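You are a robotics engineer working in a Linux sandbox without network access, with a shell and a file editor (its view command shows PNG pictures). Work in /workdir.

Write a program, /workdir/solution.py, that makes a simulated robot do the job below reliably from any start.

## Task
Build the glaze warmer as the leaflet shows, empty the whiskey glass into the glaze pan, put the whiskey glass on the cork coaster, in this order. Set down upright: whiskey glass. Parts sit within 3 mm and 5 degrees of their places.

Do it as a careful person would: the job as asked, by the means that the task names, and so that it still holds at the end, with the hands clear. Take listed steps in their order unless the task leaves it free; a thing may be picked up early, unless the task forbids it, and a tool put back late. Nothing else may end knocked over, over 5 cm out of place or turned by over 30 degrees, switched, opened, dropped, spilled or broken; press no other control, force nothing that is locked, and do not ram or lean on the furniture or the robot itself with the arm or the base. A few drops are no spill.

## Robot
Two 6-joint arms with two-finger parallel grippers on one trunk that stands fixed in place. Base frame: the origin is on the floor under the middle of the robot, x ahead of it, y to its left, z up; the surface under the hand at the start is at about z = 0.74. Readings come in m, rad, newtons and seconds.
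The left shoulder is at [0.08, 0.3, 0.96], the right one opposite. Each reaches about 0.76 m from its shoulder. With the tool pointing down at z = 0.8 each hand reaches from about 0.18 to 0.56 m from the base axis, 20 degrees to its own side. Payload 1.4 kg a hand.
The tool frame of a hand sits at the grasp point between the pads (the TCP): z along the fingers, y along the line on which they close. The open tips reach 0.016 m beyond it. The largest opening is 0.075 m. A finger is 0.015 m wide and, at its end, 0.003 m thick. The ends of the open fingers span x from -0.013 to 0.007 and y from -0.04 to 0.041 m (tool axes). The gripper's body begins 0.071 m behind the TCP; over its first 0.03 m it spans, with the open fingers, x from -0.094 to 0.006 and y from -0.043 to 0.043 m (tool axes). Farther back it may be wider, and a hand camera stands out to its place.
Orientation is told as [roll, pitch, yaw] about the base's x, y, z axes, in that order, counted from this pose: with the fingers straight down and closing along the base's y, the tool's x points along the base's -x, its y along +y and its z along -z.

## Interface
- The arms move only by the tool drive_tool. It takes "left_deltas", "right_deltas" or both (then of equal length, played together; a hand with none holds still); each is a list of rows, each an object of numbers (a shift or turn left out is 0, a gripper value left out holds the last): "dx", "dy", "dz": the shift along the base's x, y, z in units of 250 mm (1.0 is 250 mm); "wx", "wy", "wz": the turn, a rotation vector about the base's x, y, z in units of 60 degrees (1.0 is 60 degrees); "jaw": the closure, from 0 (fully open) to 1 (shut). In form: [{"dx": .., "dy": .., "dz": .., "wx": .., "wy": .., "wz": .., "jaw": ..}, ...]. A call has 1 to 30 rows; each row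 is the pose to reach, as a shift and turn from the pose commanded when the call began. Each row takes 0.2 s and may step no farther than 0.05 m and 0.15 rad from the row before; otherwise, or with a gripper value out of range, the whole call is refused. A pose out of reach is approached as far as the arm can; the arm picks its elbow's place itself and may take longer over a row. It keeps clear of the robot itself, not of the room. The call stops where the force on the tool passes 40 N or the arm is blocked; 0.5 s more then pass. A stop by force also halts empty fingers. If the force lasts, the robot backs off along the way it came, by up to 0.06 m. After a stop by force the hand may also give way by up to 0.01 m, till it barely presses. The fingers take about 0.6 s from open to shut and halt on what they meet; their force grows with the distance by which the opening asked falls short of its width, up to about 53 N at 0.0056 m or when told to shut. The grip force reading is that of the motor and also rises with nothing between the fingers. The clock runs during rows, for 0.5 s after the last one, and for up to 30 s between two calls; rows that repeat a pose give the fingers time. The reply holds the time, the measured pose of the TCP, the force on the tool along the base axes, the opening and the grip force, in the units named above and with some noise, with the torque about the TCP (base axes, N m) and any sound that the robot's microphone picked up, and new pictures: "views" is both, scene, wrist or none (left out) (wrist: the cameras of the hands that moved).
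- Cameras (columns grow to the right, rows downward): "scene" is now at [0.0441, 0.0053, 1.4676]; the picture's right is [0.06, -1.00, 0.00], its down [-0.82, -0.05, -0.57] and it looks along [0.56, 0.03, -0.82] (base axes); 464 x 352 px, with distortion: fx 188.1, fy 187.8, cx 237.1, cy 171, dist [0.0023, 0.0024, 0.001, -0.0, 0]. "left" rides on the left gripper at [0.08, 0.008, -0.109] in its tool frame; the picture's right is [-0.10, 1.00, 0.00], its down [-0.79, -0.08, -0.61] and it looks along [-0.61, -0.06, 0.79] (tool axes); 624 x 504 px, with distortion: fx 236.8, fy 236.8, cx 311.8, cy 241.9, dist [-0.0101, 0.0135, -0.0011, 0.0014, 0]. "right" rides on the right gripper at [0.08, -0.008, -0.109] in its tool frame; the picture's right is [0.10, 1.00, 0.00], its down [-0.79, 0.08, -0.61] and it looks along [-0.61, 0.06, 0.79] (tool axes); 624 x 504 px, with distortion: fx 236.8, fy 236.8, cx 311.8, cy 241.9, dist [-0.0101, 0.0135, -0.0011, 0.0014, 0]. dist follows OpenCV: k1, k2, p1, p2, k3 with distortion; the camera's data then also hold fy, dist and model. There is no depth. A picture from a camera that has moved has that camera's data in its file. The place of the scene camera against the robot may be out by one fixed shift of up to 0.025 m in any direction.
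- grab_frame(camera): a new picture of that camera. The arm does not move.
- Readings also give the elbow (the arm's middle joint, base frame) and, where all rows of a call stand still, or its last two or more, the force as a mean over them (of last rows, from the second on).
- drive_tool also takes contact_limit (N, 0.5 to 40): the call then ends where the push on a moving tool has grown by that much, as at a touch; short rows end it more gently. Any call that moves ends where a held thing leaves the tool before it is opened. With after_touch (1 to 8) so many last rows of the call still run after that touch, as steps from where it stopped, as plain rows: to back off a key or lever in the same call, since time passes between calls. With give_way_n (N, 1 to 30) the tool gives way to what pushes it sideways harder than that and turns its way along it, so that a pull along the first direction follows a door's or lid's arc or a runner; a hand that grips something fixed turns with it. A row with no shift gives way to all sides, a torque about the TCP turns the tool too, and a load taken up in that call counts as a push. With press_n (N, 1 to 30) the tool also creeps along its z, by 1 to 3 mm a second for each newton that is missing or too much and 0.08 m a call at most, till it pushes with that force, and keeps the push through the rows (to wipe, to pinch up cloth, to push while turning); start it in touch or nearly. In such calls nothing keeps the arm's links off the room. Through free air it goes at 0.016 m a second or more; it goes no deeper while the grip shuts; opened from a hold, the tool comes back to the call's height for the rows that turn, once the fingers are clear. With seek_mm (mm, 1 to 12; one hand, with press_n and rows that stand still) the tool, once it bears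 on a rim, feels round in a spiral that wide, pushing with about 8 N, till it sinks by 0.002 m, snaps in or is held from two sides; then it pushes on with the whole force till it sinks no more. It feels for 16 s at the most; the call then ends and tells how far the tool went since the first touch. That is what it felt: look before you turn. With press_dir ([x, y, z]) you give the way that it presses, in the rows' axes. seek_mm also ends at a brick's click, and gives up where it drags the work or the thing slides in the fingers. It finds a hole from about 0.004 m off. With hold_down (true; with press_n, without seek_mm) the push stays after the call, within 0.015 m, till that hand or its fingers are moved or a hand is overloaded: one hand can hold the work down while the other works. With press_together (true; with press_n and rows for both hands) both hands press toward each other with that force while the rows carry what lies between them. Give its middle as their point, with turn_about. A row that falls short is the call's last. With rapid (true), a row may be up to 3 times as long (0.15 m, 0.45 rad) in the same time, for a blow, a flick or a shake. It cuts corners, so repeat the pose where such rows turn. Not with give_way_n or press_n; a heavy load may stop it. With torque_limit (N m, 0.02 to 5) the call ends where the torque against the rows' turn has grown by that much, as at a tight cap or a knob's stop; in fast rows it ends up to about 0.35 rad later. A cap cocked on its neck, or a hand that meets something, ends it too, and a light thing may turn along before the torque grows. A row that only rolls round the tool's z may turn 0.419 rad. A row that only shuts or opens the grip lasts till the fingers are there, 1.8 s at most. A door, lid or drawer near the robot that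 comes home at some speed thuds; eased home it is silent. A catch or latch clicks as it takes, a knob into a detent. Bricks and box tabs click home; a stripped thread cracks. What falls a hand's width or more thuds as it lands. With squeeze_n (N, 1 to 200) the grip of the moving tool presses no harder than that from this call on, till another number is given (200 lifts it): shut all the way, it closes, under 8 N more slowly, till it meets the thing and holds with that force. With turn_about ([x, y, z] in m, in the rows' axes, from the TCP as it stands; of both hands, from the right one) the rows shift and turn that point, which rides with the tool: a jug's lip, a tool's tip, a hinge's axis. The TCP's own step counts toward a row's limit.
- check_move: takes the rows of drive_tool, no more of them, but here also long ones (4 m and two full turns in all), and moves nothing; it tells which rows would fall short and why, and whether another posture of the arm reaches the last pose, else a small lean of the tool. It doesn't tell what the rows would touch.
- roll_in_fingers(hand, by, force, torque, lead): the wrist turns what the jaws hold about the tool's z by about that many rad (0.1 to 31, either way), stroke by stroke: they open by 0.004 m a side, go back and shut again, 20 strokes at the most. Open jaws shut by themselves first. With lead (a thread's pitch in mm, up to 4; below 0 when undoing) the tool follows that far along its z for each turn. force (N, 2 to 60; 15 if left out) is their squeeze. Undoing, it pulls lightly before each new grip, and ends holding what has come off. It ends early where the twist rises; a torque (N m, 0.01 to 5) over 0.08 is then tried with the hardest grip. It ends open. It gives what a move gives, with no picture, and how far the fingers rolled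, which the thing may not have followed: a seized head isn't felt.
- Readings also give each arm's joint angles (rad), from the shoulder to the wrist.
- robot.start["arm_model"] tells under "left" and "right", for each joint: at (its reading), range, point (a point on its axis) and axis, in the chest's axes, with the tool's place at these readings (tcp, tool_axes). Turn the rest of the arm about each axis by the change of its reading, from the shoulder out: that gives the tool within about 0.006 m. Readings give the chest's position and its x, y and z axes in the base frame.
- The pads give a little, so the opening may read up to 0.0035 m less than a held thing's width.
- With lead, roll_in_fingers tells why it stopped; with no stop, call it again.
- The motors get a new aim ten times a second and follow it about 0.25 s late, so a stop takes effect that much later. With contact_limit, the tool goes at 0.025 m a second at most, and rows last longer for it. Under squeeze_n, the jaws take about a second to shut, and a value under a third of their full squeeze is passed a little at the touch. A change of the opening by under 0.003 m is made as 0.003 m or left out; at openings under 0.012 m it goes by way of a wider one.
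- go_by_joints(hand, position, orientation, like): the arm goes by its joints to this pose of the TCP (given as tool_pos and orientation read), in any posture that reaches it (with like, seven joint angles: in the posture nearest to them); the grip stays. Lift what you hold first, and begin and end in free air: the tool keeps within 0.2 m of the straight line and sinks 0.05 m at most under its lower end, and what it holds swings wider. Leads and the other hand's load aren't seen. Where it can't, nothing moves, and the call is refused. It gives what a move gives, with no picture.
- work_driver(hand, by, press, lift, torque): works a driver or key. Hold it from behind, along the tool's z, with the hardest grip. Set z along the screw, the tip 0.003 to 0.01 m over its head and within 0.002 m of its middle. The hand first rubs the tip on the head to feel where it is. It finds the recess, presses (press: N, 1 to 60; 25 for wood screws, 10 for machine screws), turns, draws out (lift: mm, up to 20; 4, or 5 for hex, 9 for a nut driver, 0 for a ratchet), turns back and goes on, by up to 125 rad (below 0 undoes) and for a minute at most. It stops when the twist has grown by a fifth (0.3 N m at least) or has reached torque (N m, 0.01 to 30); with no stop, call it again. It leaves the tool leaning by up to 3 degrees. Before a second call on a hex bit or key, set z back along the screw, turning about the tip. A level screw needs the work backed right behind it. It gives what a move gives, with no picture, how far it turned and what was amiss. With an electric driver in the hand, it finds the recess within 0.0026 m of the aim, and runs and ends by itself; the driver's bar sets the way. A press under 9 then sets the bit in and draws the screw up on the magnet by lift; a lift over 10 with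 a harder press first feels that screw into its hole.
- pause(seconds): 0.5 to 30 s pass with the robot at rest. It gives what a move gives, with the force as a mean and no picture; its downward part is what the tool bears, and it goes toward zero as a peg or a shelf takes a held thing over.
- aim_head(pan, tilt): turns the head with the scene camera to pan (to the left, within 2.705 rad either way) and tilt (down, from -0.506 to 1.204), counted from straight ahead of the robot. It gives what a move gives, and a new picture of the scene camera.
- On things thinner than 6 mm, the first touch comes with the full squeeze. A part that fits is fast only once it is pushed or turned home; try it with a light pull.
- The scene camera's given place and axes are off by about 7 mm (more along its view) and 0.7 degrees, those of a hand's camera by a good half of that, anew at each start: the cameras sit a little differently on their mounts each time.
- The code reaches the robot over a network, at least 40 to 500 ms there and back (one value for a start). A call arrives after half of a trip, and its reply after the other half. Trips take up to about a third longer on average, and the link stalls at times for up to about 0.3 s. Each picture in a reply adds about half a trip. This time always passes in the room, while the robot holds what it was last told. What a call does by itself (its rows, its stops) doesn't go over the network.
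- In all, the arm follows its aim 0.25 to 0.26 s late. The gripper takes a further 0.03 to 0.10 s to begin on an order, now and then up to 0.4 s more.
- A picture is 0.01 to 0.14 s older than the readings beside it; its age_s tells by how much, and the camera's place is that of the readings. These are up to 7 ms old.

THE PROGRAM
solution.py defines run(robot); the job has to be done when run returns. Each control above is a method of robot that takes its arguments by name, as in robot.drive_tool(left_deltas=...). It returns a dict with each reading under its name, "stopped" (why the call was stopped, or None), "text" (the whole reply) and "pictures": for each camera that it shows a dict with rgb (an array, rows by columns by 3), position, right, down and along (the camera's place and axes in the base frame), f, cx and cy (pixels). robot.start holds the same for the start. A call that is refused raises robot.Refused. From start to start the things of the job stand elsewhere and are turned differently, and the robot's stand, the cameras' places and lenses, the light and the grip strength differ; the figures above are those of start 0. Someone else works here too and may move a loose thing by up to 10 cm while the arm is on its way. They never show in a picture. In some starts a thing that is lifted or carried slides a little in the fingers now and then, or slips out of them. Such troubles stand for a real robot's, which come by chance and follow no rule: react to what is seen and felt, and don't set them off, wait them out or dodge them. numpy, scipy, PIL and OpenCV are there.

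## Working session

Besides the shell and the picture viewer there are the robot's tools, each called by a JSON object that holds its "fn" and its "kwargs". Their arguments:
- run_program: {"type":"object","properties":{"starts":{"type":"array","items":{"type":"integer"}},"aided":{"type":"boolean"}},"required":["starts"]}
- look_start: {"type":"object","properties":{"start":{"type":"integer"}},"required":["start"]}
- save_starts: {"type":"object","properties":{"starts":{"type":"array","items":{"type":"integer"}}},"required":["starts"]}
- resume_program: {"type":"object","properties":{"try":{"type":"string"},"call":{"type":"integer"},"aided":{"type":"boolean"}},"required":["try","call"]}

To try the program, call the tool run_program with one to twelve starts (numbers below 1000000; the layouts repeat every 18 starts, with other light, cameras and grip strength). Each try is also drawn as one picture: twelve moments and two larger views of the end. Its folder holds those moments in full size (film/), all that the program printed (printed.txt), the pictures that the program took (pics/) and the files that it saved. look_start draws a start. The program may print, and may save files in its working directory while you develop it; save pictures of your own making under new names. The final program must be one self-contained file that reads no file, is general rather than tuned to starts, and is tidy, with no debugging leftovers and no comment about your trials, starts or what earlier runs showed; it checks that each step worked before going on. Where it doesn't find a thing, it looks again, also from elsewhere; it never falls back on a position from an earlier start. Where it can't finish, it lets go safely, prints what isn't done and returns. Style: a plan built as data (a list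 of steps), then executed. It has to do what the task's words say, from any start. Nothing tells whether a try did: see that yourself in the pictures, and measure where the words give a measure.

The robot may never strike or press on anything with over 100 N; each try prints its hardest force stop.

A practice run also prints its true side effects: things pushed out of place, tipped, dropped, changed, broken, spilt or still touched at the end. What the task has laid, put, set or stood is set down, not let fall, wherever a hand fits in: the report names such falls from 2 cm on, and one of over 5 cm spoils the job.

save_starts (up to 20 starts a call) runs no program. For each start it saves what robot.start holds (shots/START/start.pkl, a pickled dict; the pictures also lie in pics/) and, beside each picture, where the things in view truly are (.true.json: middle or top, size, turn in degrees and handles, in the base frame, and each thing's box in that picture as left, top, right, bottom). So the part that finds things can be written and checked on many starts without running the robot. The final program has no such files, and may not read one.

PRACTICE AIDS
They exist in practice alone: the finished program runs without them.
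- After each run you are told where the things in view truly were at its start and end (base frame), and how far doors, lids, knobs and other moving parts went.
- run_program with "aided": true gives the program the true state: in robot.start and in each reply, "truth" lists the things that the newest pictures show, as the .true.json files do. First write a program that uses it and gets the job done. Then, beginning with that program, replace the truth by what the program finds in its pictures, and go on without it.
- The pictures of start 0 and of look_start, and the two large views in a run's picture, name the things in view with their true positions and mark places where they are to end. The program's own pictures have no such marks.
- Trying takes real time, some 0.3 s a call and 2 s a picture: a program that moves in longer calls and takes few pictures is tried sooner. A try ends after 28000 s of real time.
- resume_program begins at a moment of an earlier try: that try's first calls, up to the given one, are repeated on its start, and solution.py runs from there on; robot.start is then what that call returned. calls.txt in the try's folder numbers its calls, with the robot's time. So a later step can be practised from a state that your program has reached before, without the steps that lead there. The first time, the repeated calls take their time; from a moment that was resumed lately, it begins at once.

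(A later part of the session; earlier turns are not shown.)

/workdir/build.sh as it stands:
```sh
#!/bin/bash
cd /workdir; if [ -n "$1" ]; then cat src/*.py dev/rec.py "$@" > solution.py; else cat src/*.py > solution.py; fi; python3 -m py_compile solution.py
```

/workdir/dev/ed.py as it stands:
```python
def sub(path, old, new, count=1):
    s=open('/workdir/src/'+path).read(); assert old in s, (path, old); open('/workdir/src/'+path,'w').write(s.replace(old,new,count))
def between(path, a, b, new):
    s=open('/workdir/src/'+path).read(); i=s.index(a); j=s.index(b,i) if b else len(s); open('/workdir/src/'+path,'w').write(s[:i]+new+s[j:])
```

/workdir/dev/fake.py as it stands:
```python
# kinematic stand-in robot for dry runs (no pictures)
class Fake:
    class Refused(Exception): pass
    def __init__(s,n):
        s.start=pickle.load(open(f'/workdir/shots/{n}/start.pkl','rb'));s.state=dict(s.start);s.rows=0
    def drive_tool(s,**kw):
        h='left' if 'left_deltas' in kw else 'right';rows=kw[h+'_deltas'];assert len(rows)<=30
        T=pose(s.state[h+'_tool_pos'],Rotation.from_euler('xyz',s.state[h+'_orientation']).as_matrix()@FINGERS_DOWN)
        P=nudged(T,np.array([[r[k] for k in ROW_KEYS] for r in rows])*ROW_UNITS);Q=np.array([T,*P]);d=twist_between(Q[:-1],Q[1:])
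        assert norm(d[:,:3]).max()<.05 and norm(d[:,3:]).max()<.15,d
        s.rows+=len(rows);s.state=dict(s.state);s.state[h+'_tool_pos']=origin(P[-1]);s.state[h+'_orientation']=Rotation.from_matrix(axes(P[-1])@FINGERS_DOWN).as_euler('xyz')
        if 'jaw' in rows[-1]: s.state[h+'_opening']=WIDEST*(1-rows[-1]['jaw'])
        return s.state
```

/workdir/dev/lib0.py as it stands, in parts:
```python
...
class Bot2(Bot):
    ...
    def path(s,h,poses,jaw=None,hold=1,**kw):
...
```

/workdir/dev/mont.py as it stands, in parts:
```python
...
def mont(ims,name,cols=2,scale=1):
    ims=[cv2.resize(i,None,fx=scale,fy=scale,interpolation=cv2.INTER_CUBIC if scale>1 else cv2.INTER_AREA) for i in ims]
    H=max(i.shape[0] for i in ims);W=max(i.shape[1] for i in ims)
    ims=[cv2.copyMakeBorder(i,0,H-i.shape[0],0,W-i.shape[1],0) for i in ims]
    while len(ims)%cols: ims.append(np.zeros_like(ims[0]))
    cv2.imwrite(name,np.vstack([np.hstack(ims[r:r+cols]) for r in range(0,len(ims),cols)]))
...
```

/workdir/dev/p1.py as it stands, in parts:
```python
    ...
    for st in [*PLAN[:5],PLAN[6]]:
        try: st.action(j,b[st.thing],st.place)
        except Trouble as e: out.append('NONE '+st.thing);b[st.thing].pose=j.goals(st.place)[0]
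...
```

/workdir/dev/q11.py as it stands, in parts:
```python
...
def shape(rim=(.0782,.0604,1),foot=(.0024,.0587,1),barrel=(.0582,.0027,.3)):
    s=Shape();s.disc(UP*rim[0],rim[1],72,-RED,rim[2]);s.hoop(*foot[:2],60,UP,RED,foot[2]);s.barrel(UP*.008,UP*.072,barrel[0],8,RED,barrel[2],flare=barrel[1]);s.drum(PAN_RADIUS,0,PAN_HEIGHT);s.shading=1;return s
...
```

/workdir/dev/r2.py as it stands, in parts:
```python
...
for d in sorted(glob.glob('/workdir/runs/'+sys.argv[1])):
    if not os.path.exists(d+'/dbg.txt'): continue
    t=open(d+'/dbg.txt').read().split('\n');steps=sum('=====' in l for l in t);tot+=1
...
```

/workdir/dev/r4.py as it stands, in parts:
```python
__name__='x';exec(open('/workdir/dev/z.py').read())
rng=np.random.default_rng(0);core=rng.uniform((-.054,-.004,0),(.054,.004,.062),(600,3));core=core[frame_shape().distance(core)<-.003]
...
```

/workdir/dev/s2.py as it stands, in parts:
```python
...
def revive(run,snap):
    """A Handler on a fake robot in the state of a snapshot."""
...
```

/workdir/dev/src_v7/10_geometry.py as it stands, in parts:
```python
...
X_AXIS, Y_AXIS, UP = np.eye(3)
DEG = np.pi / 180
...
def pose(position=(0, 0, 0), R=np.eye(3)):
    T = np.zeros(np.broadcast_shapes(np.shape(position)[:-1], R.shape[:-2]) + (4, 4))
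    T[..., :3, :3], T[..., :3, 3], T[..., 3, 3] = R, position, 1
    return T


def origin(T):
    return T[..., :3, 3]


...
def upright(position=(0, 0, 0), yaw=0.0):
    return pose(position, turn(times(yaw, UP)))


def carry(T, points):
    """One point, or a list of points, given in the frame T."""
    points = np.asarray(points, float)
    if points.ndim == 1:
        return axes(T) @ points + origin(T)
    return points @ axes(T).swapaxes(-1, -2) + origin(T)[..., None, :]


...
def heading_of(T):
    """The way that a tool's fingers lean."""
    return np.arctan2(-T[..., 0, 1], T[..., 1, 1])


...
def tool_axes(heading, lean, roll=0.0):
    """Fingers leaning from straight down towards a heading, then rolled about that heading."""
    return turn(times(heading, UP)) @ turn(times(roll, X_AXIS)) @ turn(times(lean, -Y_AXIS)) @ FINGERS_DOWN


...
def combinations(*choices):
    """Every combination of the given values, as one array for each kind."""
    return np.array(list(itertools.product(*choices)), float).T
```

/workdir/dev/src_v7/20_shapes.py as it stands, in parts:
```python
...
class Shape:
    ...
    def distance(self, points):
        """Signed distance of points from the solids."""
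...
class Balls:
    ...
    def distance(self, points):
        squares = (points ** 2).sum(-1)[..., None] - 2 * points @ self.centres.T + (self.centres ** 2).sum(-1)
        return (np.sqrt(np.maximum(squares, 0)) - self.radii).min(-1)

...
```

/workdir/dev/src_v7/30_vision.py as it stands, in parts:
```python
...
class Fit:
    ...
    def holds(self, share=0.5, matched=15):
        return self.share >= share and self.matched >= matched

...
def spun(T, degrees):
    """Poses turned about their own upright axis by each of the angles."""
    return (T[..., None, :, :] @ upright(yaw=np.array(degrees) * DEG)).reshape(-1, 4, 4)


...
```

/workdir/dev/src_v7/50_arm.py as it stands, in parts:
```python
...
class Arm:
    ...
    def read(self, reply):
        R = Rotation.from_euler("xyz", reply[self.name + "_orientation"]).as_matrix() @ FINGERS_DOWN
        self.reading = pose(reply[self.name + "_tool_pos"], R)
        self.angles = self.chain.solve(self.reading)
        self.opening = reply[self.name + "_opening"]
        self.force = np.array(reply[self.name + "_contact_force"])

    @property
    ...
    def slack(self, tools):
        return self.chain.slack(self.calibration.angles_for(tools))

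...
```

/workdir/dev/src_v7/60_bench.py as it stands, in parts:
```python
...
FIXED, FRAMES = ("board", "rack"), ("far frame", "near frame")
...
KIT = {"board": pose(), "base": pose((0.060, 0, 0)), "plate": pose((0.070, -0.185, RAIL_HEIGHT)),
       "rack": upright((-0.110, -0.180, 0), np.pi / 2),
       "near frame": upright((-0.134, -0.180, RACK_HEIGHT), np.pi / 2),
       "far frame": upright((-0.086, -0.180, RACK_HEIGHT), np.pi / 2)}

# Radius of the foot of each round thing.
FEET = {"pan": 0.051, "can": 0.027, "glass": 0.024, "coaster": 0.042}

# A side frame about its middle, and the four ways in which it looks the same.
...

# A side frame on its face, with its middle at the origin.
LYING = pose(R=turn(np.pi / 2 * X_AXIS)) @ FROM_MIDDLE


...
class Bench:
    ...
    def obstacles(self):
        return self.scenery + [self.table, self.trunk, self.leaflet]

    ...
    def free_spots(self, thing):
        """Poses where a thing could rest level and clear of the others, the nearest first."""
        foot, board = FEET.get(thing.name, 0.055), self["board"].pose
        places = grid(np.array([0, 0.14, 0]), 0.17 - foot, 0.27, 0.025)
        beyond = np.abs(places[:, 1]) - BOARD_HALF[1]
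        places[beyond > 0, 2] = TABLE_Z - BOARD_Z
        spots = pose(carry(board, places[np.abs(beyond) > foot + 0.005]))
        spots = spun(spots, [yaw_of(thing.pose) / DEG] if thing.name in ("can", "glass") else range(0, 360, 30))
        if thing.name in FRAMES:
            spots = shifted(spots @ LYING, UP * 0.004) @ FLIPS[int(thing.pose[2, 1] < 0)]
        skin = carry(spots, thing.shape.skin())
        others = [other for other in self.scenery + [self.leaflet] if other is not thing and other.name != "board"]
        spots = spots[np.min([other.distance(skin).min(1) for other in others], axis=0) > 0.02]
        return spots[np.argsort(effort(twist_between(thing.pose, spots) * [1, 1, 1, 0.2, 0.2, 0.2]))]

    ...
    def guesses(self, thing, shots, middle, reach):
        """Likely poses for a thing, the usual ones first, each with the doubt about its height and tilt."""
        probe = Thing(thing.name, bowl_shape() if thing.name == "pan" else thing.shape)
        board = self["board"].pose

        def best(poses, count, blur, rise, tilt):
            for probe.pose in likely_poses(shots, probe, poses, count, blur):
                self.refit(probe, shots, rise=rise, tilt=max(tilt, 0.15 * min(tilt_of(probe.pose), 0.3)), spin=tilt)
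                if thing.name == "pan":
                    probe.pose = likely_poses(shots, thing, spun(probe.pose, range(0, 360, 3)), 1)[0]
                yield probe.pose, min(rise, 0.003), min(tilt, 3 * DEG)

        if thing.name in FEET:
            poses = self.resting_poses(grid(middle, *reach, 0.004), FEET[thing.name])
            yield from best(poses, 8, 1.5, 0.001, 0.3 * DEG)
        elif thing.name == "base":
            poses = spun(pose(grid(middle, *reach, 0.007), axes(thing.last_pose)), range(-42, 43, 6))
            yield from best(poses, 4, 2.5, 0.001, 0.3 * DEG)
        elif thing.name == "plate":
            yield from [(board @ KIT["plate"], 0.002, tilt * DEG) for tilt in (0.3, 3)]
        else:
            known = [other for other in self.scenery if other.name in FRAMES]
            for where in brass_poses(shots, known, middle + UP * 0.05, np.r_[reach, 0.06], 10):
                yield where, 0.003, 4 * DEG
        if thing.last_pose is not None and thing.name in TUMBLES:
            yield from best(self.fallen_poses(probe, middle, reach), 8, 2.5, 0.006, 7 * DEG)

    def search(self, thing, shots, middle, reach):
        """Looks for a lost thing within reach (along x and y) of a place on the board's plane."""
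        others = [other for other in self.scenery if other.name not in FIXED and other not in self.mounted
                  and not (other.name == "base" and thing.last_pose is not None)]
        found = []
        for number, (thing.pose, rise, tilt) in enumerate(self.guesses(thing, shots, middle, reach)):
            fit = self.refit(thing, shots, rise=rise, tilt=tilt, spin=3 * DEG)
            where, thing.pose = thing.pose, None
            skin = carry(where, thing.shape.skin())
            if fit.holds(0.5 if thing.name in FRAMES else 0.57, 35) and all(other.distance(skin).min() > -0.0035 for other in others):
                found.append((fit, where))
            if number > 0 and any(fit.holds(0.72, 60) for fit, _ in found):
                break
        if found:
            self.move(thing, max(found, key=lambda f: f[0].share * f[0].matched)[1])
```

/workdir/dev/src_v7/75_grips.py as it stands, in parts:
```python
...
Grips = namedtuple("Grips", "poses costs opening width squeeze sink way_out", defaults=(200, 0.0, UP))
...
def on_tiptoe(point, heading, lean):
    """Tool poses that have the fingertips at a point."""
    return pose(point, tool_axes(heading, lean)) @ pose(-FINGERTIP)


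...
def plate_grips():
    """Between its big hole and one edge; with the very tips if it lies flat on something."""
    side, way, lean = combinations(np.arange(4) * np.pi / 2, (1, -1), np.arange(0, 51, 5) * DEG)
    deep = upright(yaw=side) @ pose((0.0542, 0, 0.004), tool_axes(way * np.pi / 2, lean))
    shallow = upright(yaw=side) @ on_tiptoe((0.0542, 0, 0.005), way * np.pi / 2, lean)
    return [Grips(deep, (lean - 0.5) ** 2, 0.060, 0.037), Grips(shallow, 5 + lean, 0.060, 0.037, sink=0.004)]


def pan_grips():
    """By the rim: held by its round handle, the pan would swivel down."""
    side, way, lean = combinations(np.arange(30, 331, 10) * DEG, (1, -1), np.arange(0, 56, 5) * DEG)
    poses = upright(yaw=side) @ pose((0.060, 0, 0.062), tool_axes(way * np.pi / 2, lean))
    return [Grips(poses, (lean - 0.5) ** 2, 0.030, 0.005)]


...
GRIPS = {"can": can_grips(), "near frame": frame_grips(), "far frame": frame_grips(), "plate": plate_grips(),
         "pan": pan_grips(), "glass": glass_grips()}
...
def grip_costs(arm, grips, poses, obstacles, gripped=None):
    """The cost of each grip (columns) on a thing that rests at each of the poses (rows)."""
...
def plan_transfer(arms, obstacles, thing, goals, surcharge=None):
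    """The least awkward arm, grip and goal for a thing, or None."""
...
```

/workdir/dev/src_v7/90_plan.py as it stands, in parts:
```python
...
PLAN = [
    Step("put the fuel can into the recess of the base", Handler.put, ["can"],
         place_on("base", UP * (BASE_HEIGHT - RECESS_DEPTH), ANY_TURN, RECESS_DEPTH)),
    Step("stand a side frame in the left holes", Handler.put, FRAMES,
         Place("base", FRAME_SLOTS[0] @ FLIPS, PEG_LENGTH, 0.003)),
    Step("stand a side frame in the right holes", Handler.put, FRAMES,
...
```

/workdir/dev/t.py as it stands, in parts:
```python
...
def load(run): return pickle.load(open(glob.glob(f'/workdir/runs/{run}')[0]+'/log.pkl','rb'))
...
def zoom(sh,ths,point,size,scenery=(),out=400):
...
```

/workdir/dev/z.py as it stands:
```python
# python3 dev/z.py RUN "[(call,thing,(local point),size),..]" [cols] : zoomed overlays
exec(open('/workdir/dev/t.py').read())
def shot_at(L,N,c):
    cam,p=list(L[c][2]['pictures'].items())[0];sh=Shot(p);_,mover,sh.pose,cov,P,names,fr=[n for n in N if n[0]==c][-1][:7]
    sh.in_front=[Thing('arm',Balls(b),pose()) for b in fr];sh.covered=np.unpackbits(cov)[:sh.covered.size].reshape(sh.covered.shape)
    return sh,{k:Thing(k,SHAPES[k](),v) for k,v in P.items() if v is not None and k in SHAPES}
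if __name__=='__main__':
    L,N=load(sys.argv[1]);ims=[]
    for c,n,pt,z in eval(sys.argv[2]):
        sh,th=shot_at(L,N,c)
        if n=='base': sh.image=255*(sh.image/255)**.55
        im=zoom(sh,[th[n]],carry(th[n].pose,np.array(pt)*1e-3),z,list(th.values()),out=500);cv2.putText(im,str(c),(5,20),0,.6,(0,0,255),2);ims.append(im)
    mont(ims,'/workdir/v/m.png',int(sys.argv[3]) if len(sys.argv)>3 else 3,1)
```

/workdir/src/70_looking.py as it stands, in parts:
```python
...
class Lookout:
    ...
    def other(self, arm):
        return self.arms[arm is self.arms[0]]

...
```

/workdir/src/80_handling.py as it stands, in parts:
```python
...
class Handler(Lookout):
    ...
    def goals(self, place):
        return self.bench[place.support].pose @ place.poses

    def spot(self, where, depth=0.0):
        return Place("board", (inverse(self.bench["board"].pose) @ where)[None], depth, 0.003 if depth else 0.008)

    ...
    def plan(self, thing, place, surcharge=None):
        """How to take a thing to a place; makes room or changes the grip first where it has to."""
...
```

View /workdir/v/m.png

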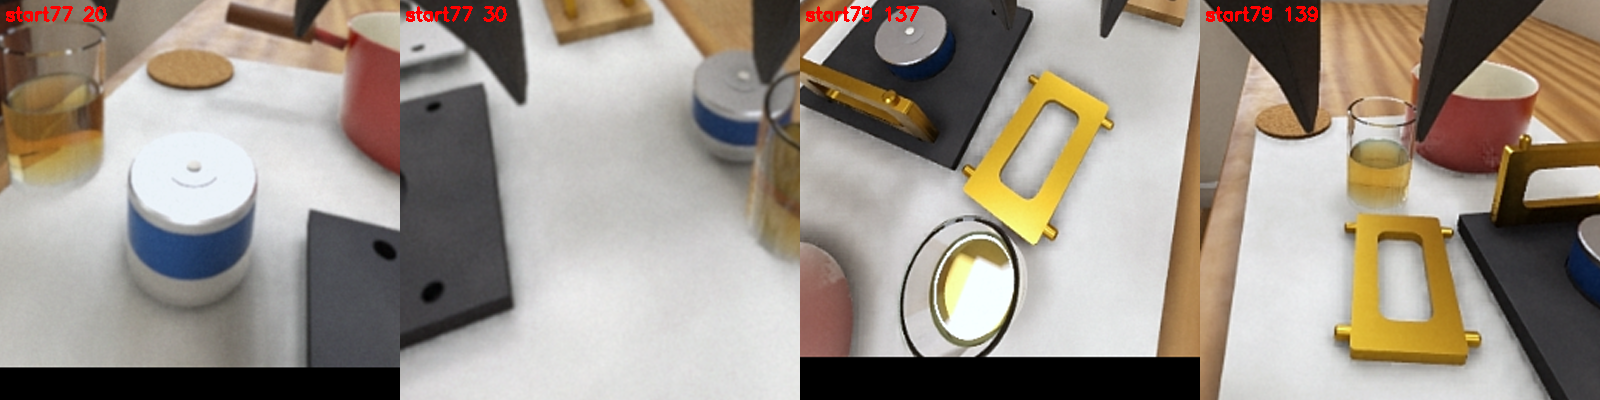

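```bash
cd /workdir; export OMP_NUM_THREADS=1 OPENBLAS_NUM_THREADS=1; cat > /tmp/a.py <<'E'
__name__='x';exec(open('/workdir/dev/z.py').read())
import re
ims=[]
for d in sorted(glob.glob('/workdir/runs/0[12]*')):
    if not os.path.exists(d+'/dbg.txt') or d.split('/')[-1]<'016': continue
    rows=[(int(m[1]),float(m[2])) for m in re.finditer(r'fit \[(\d+)\] glass share (\S+) of (\d+)',open(d+'/dbg.txt').read()) if float(m[2])<.38 and int(m[3])>30]
    if not rows: continue
    L,N=load(d.split('/')[-1])
    for c,s in rows:
        n=[n for n in N if n[0]==c and n[1]=='glass'][0]
        sh,th=shot_at(L,[n],c)
        im=zoom(sh,[th['glass']],carry(th['glass'].pose,UP*.04),.13,list(th.values()),out=300);cv2.putText(im,d[-11:]+' %d %.2f'%(c,s),(5,20),0,.5,(0,0,255),2);ims.append(im)
mont(ims[:10],'/workdir/v/m.png',5,1)
E
python3 /tmp/a.py
```

```text
Traceback (most recent call last):
  File "/tmp/a.py", line 5, in <module>
    if not os.path.exists(d+'/dbg.txt') or d.split('/')[-1]<'016': continue
           ^^
NameError: name 'os' is not defined. Did you forget to import 'os'?
```

View /workdir/v/m.png

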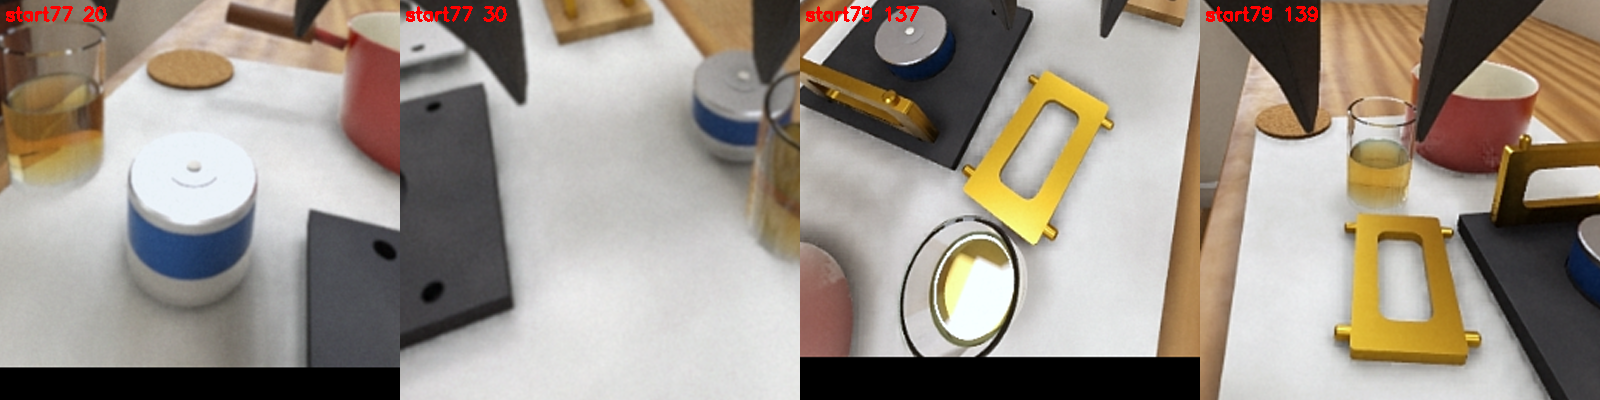

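```bash
cd /workdir; export OMP_NUM_THREADS=1 OPENBLAS_NUM_THREADS=1; sed -i 's/^import re$/import re,os/' /tmp/a.py; python3 /tmp/a.py && echo ok
```

```text
ok
```

View /workdir/v/m.png

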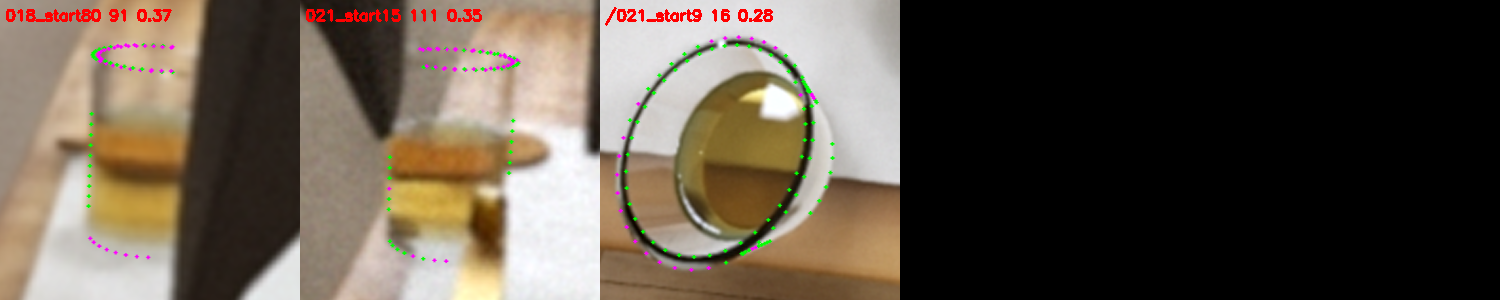

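```bash
cd /workdir; export OMP_NUM_THREADS=1 OPENBLAS_NUM_THREADS=1; cp -r src dev/src_v8; cat > /tmp/e.py <<'E'
exec(open('/workdir/dev/ed.py').read())
between('75_grips.py','def plate_grips():','def pan_grips():','''def plate_grips():
    """Between its big hole and one edge; less deep where room is short, with the very tips if it lies flat."""
    side, way, lean = combinations(np.arange(4) * np.pi / 2, (1, -1), np.arange(0, 51, 5) * DEG)
    deep = upright(yaw=side) @ pose((0.0542, 0, 0.004), tool_axes(way * np.pi / 2, lean))
    less_deep, shallow = (upright(yaw=side) @ on_tiptoe((0.0542, 0, z), way * np.pi / 2, lean) for z in (-0.003, 0.005))
    return [Grips(deep, (lean - 0.5) ** 2, 0.060, 0.037), Grips(less_deep, 4 + lean, 0.049, 0.037),
            Grips(shallow, 5 + lean, 0.049, 0.037, sink=0.004)]


''')
E
python3 /tmp/e.py; grep -n -A10 "def plate_grips" src/75_grips.py; ./build.sh; cat dev/t.py | head -8; cat > /tmp/a.py <<'E'
__name__='x';exec(open('/workdir/dev/s2.py').read())
L,j=revive('021_start10',-1)
b=j.bench;p=b['plate'];t=time.time()
pl=plan_transfer(j.arms,b.obstacles,p,j.goals(PLAN[3].place));print(pl and (pl.cost,pl.arm.name,pl.grips.sink,origin(p.pose@pl.grip)),time.time()-t)
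E
python3 /tmp/a.py
sed -i 's/st.action(j,b\[st.thing\],st.place)/st.action(j,th:=j.choose(st.things),st.place)/; s/out.append(.NONE .+st.thing);b\[st.thing\].pose=j.goals(st.place)\[0\]/out.append("NONE "+th.name);th.pose=j.goals(st.place)[0];b.mount(th,b[st.place.support])/' dev/p1.py; grep -n "st\.\|th\.pose" dev/p1.py | cut -c1-200
```

```text
37:def plate_grips():
38-    """Between its big hole and one edge; less deep where room is short, with the very tips if it lies flat."""
39-    side, way, lean = combinations(np.arange(4) * np.pi / 2, (1, -1), np.arange(0, 51, 5) * DEG)
40-    deep = upright(yaw=side) @ pose((0.0542, 0, 0.004), tool_axes(way * np.pi / 2, lean))
41-    less_deep, shallow = (upright(yaw=side) @ on_tiptoe((0.0542, 0, z), way * np.pi / 2, lean) for z in (-0.003, 0.005))
42-    return [Grips(deep, (lean - 0.5) ** 2, 0.060, 0.037), Grips(less_deep, 4 + lean, 0.049, 0.037),
43-            Grips(shallow, 5 + lean, 0.049, 0.037, sink=0.004)]
44-
45-
46-def pan_grips():
47-    """By the rim: held by its round handle, the pan would swivel down."""
import sys,glob,pickle,json,time,types
sys.path.insert(0,'/workdir/dev')
from mont import *
for f in sorted(glob.glob('/workdir/src/*.py')): exec(compile(open(f).read(),f,'exec'))
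np.set_printoptions(precision=4,suppress=True,linewidth=170)
def truth(s):
    T={}
    for o in json.load(open(f'/workdir/shots/{s%18}/pics/000_scene.true.json'))['things']:
None 0.04380083084106445
7:        out.append(f"{'DETOUR %s '%origin(g)[:2] if place.support=='board' else ''}{th.name[:5]} {p.arm.name[0]} {p.cost:.1f} {hl(th.pose@p.grip)}>{hl(g@p.grip).split('/')[0]}");th.pose=g
20:        try: st.action(j,th:=j.choose(st.things),st.place)
21:        except Trouble as e: out.append("NONE "+th.name);th.pose=j.goals(st.place)[0];b.mount(th,b[st.place.support])
```

```bash
cd /workdir; export OMP_NUM_THREADS=1 OPENBLAS_NUM_THREADS=1; cat > /tmp/a.py <<'E'
__name__='x';exec(open('/workdir/dev/s2.py').read())
L,j=revive('021_start10',-1)
b=j.bench;p=b['plate']
arm=j.arms[0];goals=j.goals(PLAN[3].place);others=[o for o in b.obstacles if o is not p]
for g in GRIPS['plate']:
    c=grip_costs(arm,g,p.pose[None],b.obstacles,p)[0];cg=grip_costs(arm,g,goals,others)
    print(g.sink,g.opening,np.nonzero(c<np.inf)[0],np.nonzero(cg.min(0)<np.inf)[0])
    tools=p.pose@g.poses
    gaps=arm.gaps(tools,g.opening,b.obstacles,p)
    for i in (2,4,6,8,13,15,17,19):
        k=np.unravel_index(gaps[i].argmin(),gaps[i].shape);print('   ',i,round(arm.slack(tools[i]),2),round(gaps[i].min()*1e3,1),b.obstacles[k[0]].name,k[1],origin(tools[i]),round(heading_of(tools[i])/DEG))
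E
python3 /tmp/a.py
```

```text
0.0 0.06 [] [21 30 31 32 65 74 75 76]
    2 0.34 -2.5 rack 1 [ 0.5045 -0.1921  0.7667] -90
    4 0.28 -2.7 board 1 [ 0.5045 -0.1921  0.7667] -90
    6 0.2 -2.5 rack 1 [ 0.5045 -0.1921  0.7667] -90
    8 0.11 -2.4 rack 1 [ 0.5045 -0.1921  0.7667] -90
    13 0.44 -2.5 board 1 [ 0.5045 -0.1921  0.7667] 90
    15 0.46 -2.4 rack 1 [ 0.5045 -0.1921  0.7667] 90
    17 0.47 -2.4 rack 1 [ 0.5045 -0.1921  0.7667] 90
    19 0.48 -2.4 rack 1 [ 0.5045 -0.1921  0.7667] 90
0.0 0.049 [ 0  1  2  3  4  5  6 11 12 13 14 15 16 17 18 19 20] [21 30 31 32 65 74 75 76]
    2 0.35 5.1 rack 1 [ 0.5045 -0.1937  0.7749] -90
    4 0.27 5.1 rack 1 [ 0.5045 -0.191   0.7751] -90
    6 0.19 4.7 rack 1 [ 0.5045 -0.1884  0.7748] -90
    8 0.09 4.2 rack 1 [ 0.5044 -0.1858  0.7741] -90
    13 0.43 4.9 rack 1 [ 0.5045 -0.193   0.775 ] 90
    15 0.46 4.4 rack 1 [ 0.5045 -0.1956  0.7744] 90
    17 0.47 3.9 rack 1 [ 0.5045 -0.198   0.7734] 90
    19 0.47 3.3 rack 1 [ 0.5045 -0.2003  0.772 ] 90
0.004 0.049 [ 0  1  2  3  4  5  6 11 12 13 14 15 16 17 18 19 20 80 81 82 83 84 85 86 87] [21 30 31 32 65 74 75 76]
    2 0.35 5.2 rack 1 [ 0.5045 -0.1948  0.7828] -90
    4 0.28 5.2 rack 1 [ 0.5045 -0.1922  0.783 ] -90
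    6 0.19 5.2 rack 1 [ 0.5044 -0.1895  0.7828] -90
    8 0.1 5.2 rack 1 [ 0.5044 -0.187   0.7821] -90
    13 0.43 5.2 rack 1 [ 0.5045 -0.1942  0.7829] 90
    15 0.46 5.2 rack 1 [ 0.5045 -0.1968  0.7823] 90
    17 0.47 5.2 rack 1 [ 0.5045 -0.1992  0.7813] 90
    19 0.47 5.2 rack 1 [ 0.5045 -0.2015  0.7799] 90
```

```bash
cd /workdir; export OMP_NUM_THREADS=1 OPENBLAS_NUM_THREADS=1; cat > /tmp/e.py <<'E'
exec(open('/workdir/dev/ed.py').read())
between('75_grips.py','def plate_grips():','def pan_grips():','''def plate_grips():
    """Between its big hole and one edge; less deep where room is short, with the very tips if it lies flat."""
    side, way, lean = combinations(np.arange(4) * np.pi / 2, (1, -1), np.arange(0, 51, 5) * DEG)
    deep = upright(yaw=side) @ pose((0.0542, 0, 0.004), tool_axes(way * np.pi / 2, lean))
    half, tips = (upright(yaw=side) @ on_tiptoe((0.0542, 0, z), way * np.pi / 2, lean) for z in (-0.003, 0.005))
    return [Grips(deep, (lean - 0.5) ** 2, 0.060, 0.037), Grips(half, 4 + lean, 0.049, 0.037),
            Grips(tips, 5 + lean, 0.049, 0.037, sink=0.004)]


''')
sub('60_bench.py','''        skin = carry(spots, thing.shape.skin())
        others = [other for other in self.scenery + [self.leaflet]''','''        elif thing.name == "plate":
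            spots = np.concatenate([spots, spun(board @ KIT["plate"], range(0, 360, 90))])
        skin = carry(spots, thing.shape.skin())
        others = [other for other in self.scenery + [self.leaflet]''')
E
python3 /tmp/e.py; cat > /tmp/a.py <<'E'
__name__='x';exec(open('/workdir/dev/s2.py').read())
L,j=revive('021_start10',-1)
b=j.bench;p=b['plate'];t=time.time()
def dl(th,place,pl): print('detour',th.name,origin(j.goals(place)[0]),pl.arm.name,pl.cost,pl.grips.sink);th.pose=j.goals(place)[0]
j.deliver=dl
pl=j.plan(p,PLAN[3].place);print(pl and (pl.cost,pl.arm.name,pl.grips.sink,origin(p.pose@pl.grip)),time.time()-t)
E
python3 /tmp/a.py; (python3 dev/p1.py "range(18,54)" x > /tmp/p1a.txt 2>&1 & python3 dev/p1.py "range(54,90)" x > /tmp/p1b.txt 2>&1; wait); cat /tmp/p1a.txt /tmp/p1b.txt | grep -v "\[\]" | cut -c1-200
```

```text
detour plate [ 0.611  -0.1763  0.768 ] right 7.418973072686282 0.004
(np.float64(2.3324794990407027), 'right', 0.0, array([ 0.6107, -0.2305,  0.772 ])) 9.24465537071228
27 can ['DETOUR [0.523 0.085] pan l 0.1 h-19/l30>h30'] 5.1
38 glass ['far f r 3.1 h90/l35>h-0'] 1.9
45 glass ['DETOUR [0.523 0.085] pan l 0.1 h-19/l30>h30'] 4.1
46 glass ['far f l 6.5 h90/l145>h-0'] 3.8
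48 glass ['can r 3.9 h130/l45>h50'] 1.4
51 glass ['far f l 5.7 h-90/l150>h-0'] 3.9
53 glass ['glass r 3.5 h-20/l58>h100'] 1.5
63 coaster ['DETOUR [0.523 0.06 ] pan l 0.1 h-19/l30>h30'] 6.0
74 pan ['DETOUR [0.523 0.11 ] pan l 0.3 h0/l50>h-60'] 3.5
81 pan ['DETOUR [0.548 0.06 ] pan l 0.1 h-99/l30>h-20'] 5.5
```

```bash
cd /workdir; export OMP_NUM_THREADS=1 OPENBLAS_NUM_THREADS=1; ./build.sh; awk 'length>120{print FILENAME": "FNR": "length}' src/*.py; python3 - <<'E'
import ast,re,collections
s=open('/workdir/solution.py').read();t=ast.parse(s)
names=collections.Counter(re.findall(r'[A-Za-z_]\w*',s))
defs=set()
for n in ast.walk(t):
    if isinstance(n,(ast.FunctionDef,ast.ClassDef)): defs.add(n.name)
    if isinstance(n,ast.Name) and isinstance(n.ctx,ast.Store): defs.add(n.id)
    if isinstance(n,ast.Attribute) and isinstance(n.ctx,ast.Store): defs.add(n.attr)
    if isinstance(n,ast.alias): defs.add(n.asname or n.name)
print('once:',[d for d in defs if names[d]<2])
for f in ast.walk(t):
    if isinstance(f,ast.FunctionDef):
        st={n.id for n in ast.walk(f) if isinstance(n,ast.Name) and isinstance(n.ctx,ast.Store)}|{a.arg for a in f.args.args}
        ld={n.id for n in ast.walk(f) if isinstance(n,ast.Name) and isinstance(n.ctx,ast.Load)}
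        u=st-ld-{'_','self'}
        if u: print(f.name,u)
E
python3 -m pyflakes --version; python3 -m pycodestyle --version; python3 dev/p1.py "range(18)" | cut -c1-230
```

```text
src/60_bench.py: 208: 134
once: ['__getitem__', 'force', 'run']
0 can r 0.9 h20/l45>h20 | far f l 0.2 h-90/l35>h-0 | near  r 0.2 h90/l30>h-0 | plate r 0.8 h90/l45>h90 | pan l 0.1 h-45/l30>h5 | glass r 0.8 h60/l58>h60 2.1
1 can r 0.9 h-0/l45>h-0 | far f r 0.2 h-90/l40>h-0 | near  r 0.2 h-90/l30>h-0 | plate r 1.1 h-0/l35>h-0 | pan r 0.2 h-0/l50>h-45 | glass r 1.0 h-0/l62>h-0 2.5
2 can r 0.9 h-0/l45>h-0 | far f r 1.0 h90/l50>h-0 | near  r 0.2 h90/l35>h-0 | plate r 1.1 h-0/l35>h-0 | pan r 0.7 h60/l55>h15 | glass r 1.0 h-0/l62>h-0 2.6
3 can l 0.9 h-50/l45>h-40 | far f r 0.2 h90/l45>h-0 | near  r 0.2 h90/l30>h-0 | plate r 0.8 h90/l45>h90 | pan l 0.5 h41/l50>h-95 | glass r 0.8 h10/l62>h10 2.6
4 can r 0.9 h60/l45>h50 | far f r 0.2 h90/l30>h-0 | near  r 0.2 h90/l30>h-0 | plate r 0.8 h90/l45>h90 | pan r 0.1 h-0/l40>h-45 | glass r 0.8 h70/l62>h70 2.4
5 can r 1.0 h100/l40>h70 | far f r 0.3 h90/l45>h-0 | near  r 0.2 h90/l30>h-0 | plate r 0.8 h90/l45>h90 | pan l 0.2 h-0/l45>h-45 | glass r 0.8 h40/l62>h40 2.6
6 can r 0.9 h60/l45>h50 | far f r 0.2 h90/l35>h-0 | near  r 0.2 h90/l30>h-0 | plate r 0.8 h90/l45>h90 | pan l 0.1 h-30/l35>h5 | glass r 0.7 h-0/l58>h40 2.8
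7 can r 0.9 h-0/l45>h-0 | far f r 0.5 h90/l30>h-0 | near  r 0.2 h90/l30>h-0 | plate r 0.8 h90/l45>h90 | pan l 0.2 h-89/l50>h-45 | glass r 0.7 h10/l62>h10 2.8
8 can l 0.9 h-70/l45>h-50 | far f r 0.2 h90/l30>h-0 | near  r 0.2 h90/l30>h-0 | plate r 0.8 h90/l45>h90 | pan r 0.1 h10/l40>h-35 | glass r 1.0 h60/l58>h60 2.7
9 can r 1.1 h40/l35>h40 | far f r 0.2 h-90/l40>h-0 | near  r 0.2 h-90/l30>h-0 | plate r 1.1 h-0/l35>h-0 | DETOUR [0.523 0.085] pan l 0.1 h-19/l30>h30 | pan r 0.2 h30/l45>h75 | glass r 1.0 h-0/l62>h-0 6.1
10 can l 0.9 h-30/l45>h-40 | far f l 1.7 h-90/l55>h-0 | near  r 0.2 h90/l45>h-0 | plate r 1.8 h-0/l40>h-0 | pan l 0.2 h50/l45>h5 | glass l 1.4 h10/l62>h10 2.5
11 can l 0.9 h-60/l45>h-50 | far f r 0.2 h90/l30>h-0 | near  r 0.2 h90/l30>h-0 | plate r 0.8 h90/l45>h90 | pan l 0.2 h0/l45>h-45 | glass r 0.8 h50/l62>h70 3.0
12 can l 1.2 h-150/l45>h-50 | far f r 0.2 h-90/l30>h-0 | near  r 0.2 h-90/l30>h-0 | plate r 1.1 h-0/l35>h-0 | pan r 0.1 h-0/l30>h-45 | glass r 2.1 h110/l58>h90 1.6
13 can l 1.0 h-70/l45>h-50 | far f r 0.2 h90/l30>h-0 | near  r 0.2 h90/l30>h-0 | plate r 0.8 h90/l45>h90 | pan r 0.1 h-0/l40>h-45 | glass r 0.7 h70/l62>h50 2.6
14 can l 0.9 h-50/l45>h-50 | far f l 0.2 h-90/l40>h-0 | near  r 0.2 h90/l35>h-0 | plate r 0.8 h90/l45>h90 | pan l 0.1 h-53/l35>h5 | glass l 0.9 h-60/l62>h-60 3.5
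15 can l 1.0 h-90/l45>h-50 | far f l 0.4 h-90/l55>h-0 | near  r 0.2 h90/l45>h-0 | plate r 1.8 h-0/l40>h-0 | pan l 0.2 h50/l45>h5 | glass l 1.4 h20/l62>h20 2.2
16 can r 1.0 h50/l40>h50 | far f r 1.5 h90/l45>h-0 | near  r 0.2 h90/l30>h-0 | plate r 0.8 h90/l45>h90 | pan l 0.1 h-75/l45>h-45 | glass r 0.8 h10/l62>h10 2.1
17 can l 1.1 h-110/l40>h-50 | far f l 0.2 h-90/l25>h-0 | near  r 0.2 h90/l30>h-0 | plate r 0.8 h90/l45>h90 | pan l 0.1 h-60/l30>h-105 | glass r 1.0 h100/l58>h100 1.5
python3.13: No module named pyflakes
python3.13: No module named pycodestyle
```

```bash
cd /workdir; export OMP_NUM_THREADS=1 OPENBLAS_NUM_THREADS=1; cat > /tmp/e.py <<'E'
exec(open('/workdir/dev/ed.py').read())
sub('50_arm.py','''        self.force = np.array(reply[self.name + "_contact_force"])
''','')
sub('60_bench.py','''            if fit.holds(0.5 if thing.name in FRAMES else 0.57, 35) and all(other.distance(skin).min() > -0.0035 for other in others):
''','''            has_room = all(other.distance(skin).min() > -0.0035 for other in others)
            if has_room and fit.holds(0.5 if thing.name in FRAMES else 0.57, 35):
''')
sub('60_bench.py','''

# Radius of the foot''','''
# Radius of the foot''')
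sub('60_bench.py','''

# A side frame on its face''','''
# A side frame on its face''')
E
python3 /tmp/e.py; sed -i "s/s\.force/R_.last[s.name + '_contact_force']/g" dev/full.py; grep -c contact_force dev/full.py; sed -n 1,30p src/60_bench.py; ./build.sh dev/full.py
```

```text
2
# ------------------------------------------------------------------------------------------ bench

FIXED, FRAMES = ("board", "rack"), ("far frame", "near frame")
BOARD_HALF = np.array([0.170, 0.280])
SHAPES = {"board": board_shape, "rack": rack_shape, "base": base_shape, "plate": plate_shape,
          "near frame": frame_shape, "far frame": frame_shape, "can": can_shape, "pan": pan_shape,
          "glass": glass_shape, "coaster": coaster_shape}

# Where the board holds the kit, from the middle of its top.
KIT = {"board": pose(), "base": pose((0.060, 0, 0)), "plate": pose((0.070, -0.185, RAIL_HEIGHT)),
       "rack": upright((-0.110, -0.180, 0), np.pi / 2),
       "near frame": upright((-0.134, -0.180, RACK_HEIGHT), np.pi / 2),
       "far frame": upright((-0.086, -0.180, RACK_HEIGHT), np.pi / 2)}

# Radius of the foot of each round thing.
FEET = {"pan": 0.051, "can": 0.027, "glass": 0.024, "coaster": 0.042}

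# A side frame about its middle, and the four ways in which it looks the same.
FROM_MIDDLE = pose(-UP * FRAME_HEIGHT / 2)
FLIPS = inverse(FROM_MIDDLE) @ pose(R=turn(np.pi * np.vstack([np.zeros(3), np.eye(3)]))) @ FROM_MIDDLE
FRAME_SLOTS = [pose((0, side * PEG_ACROSS, BASE_HEIGHT)) for side in (1, -1)]

# A side frame on its face, with its middle at the origin.
LYING = pose(R=turn(np.pi / 2 * X_AXIS)) @ FROM_MIDDLE


def tumbles(most, spins):
    """Attitudes of a fallen thing, by spin and by tilt (in degrees), and the numbers of the tilts next to each."""
    index = np.arange(200)
    tilt = np.arccos(1 - index / 99.5)
```

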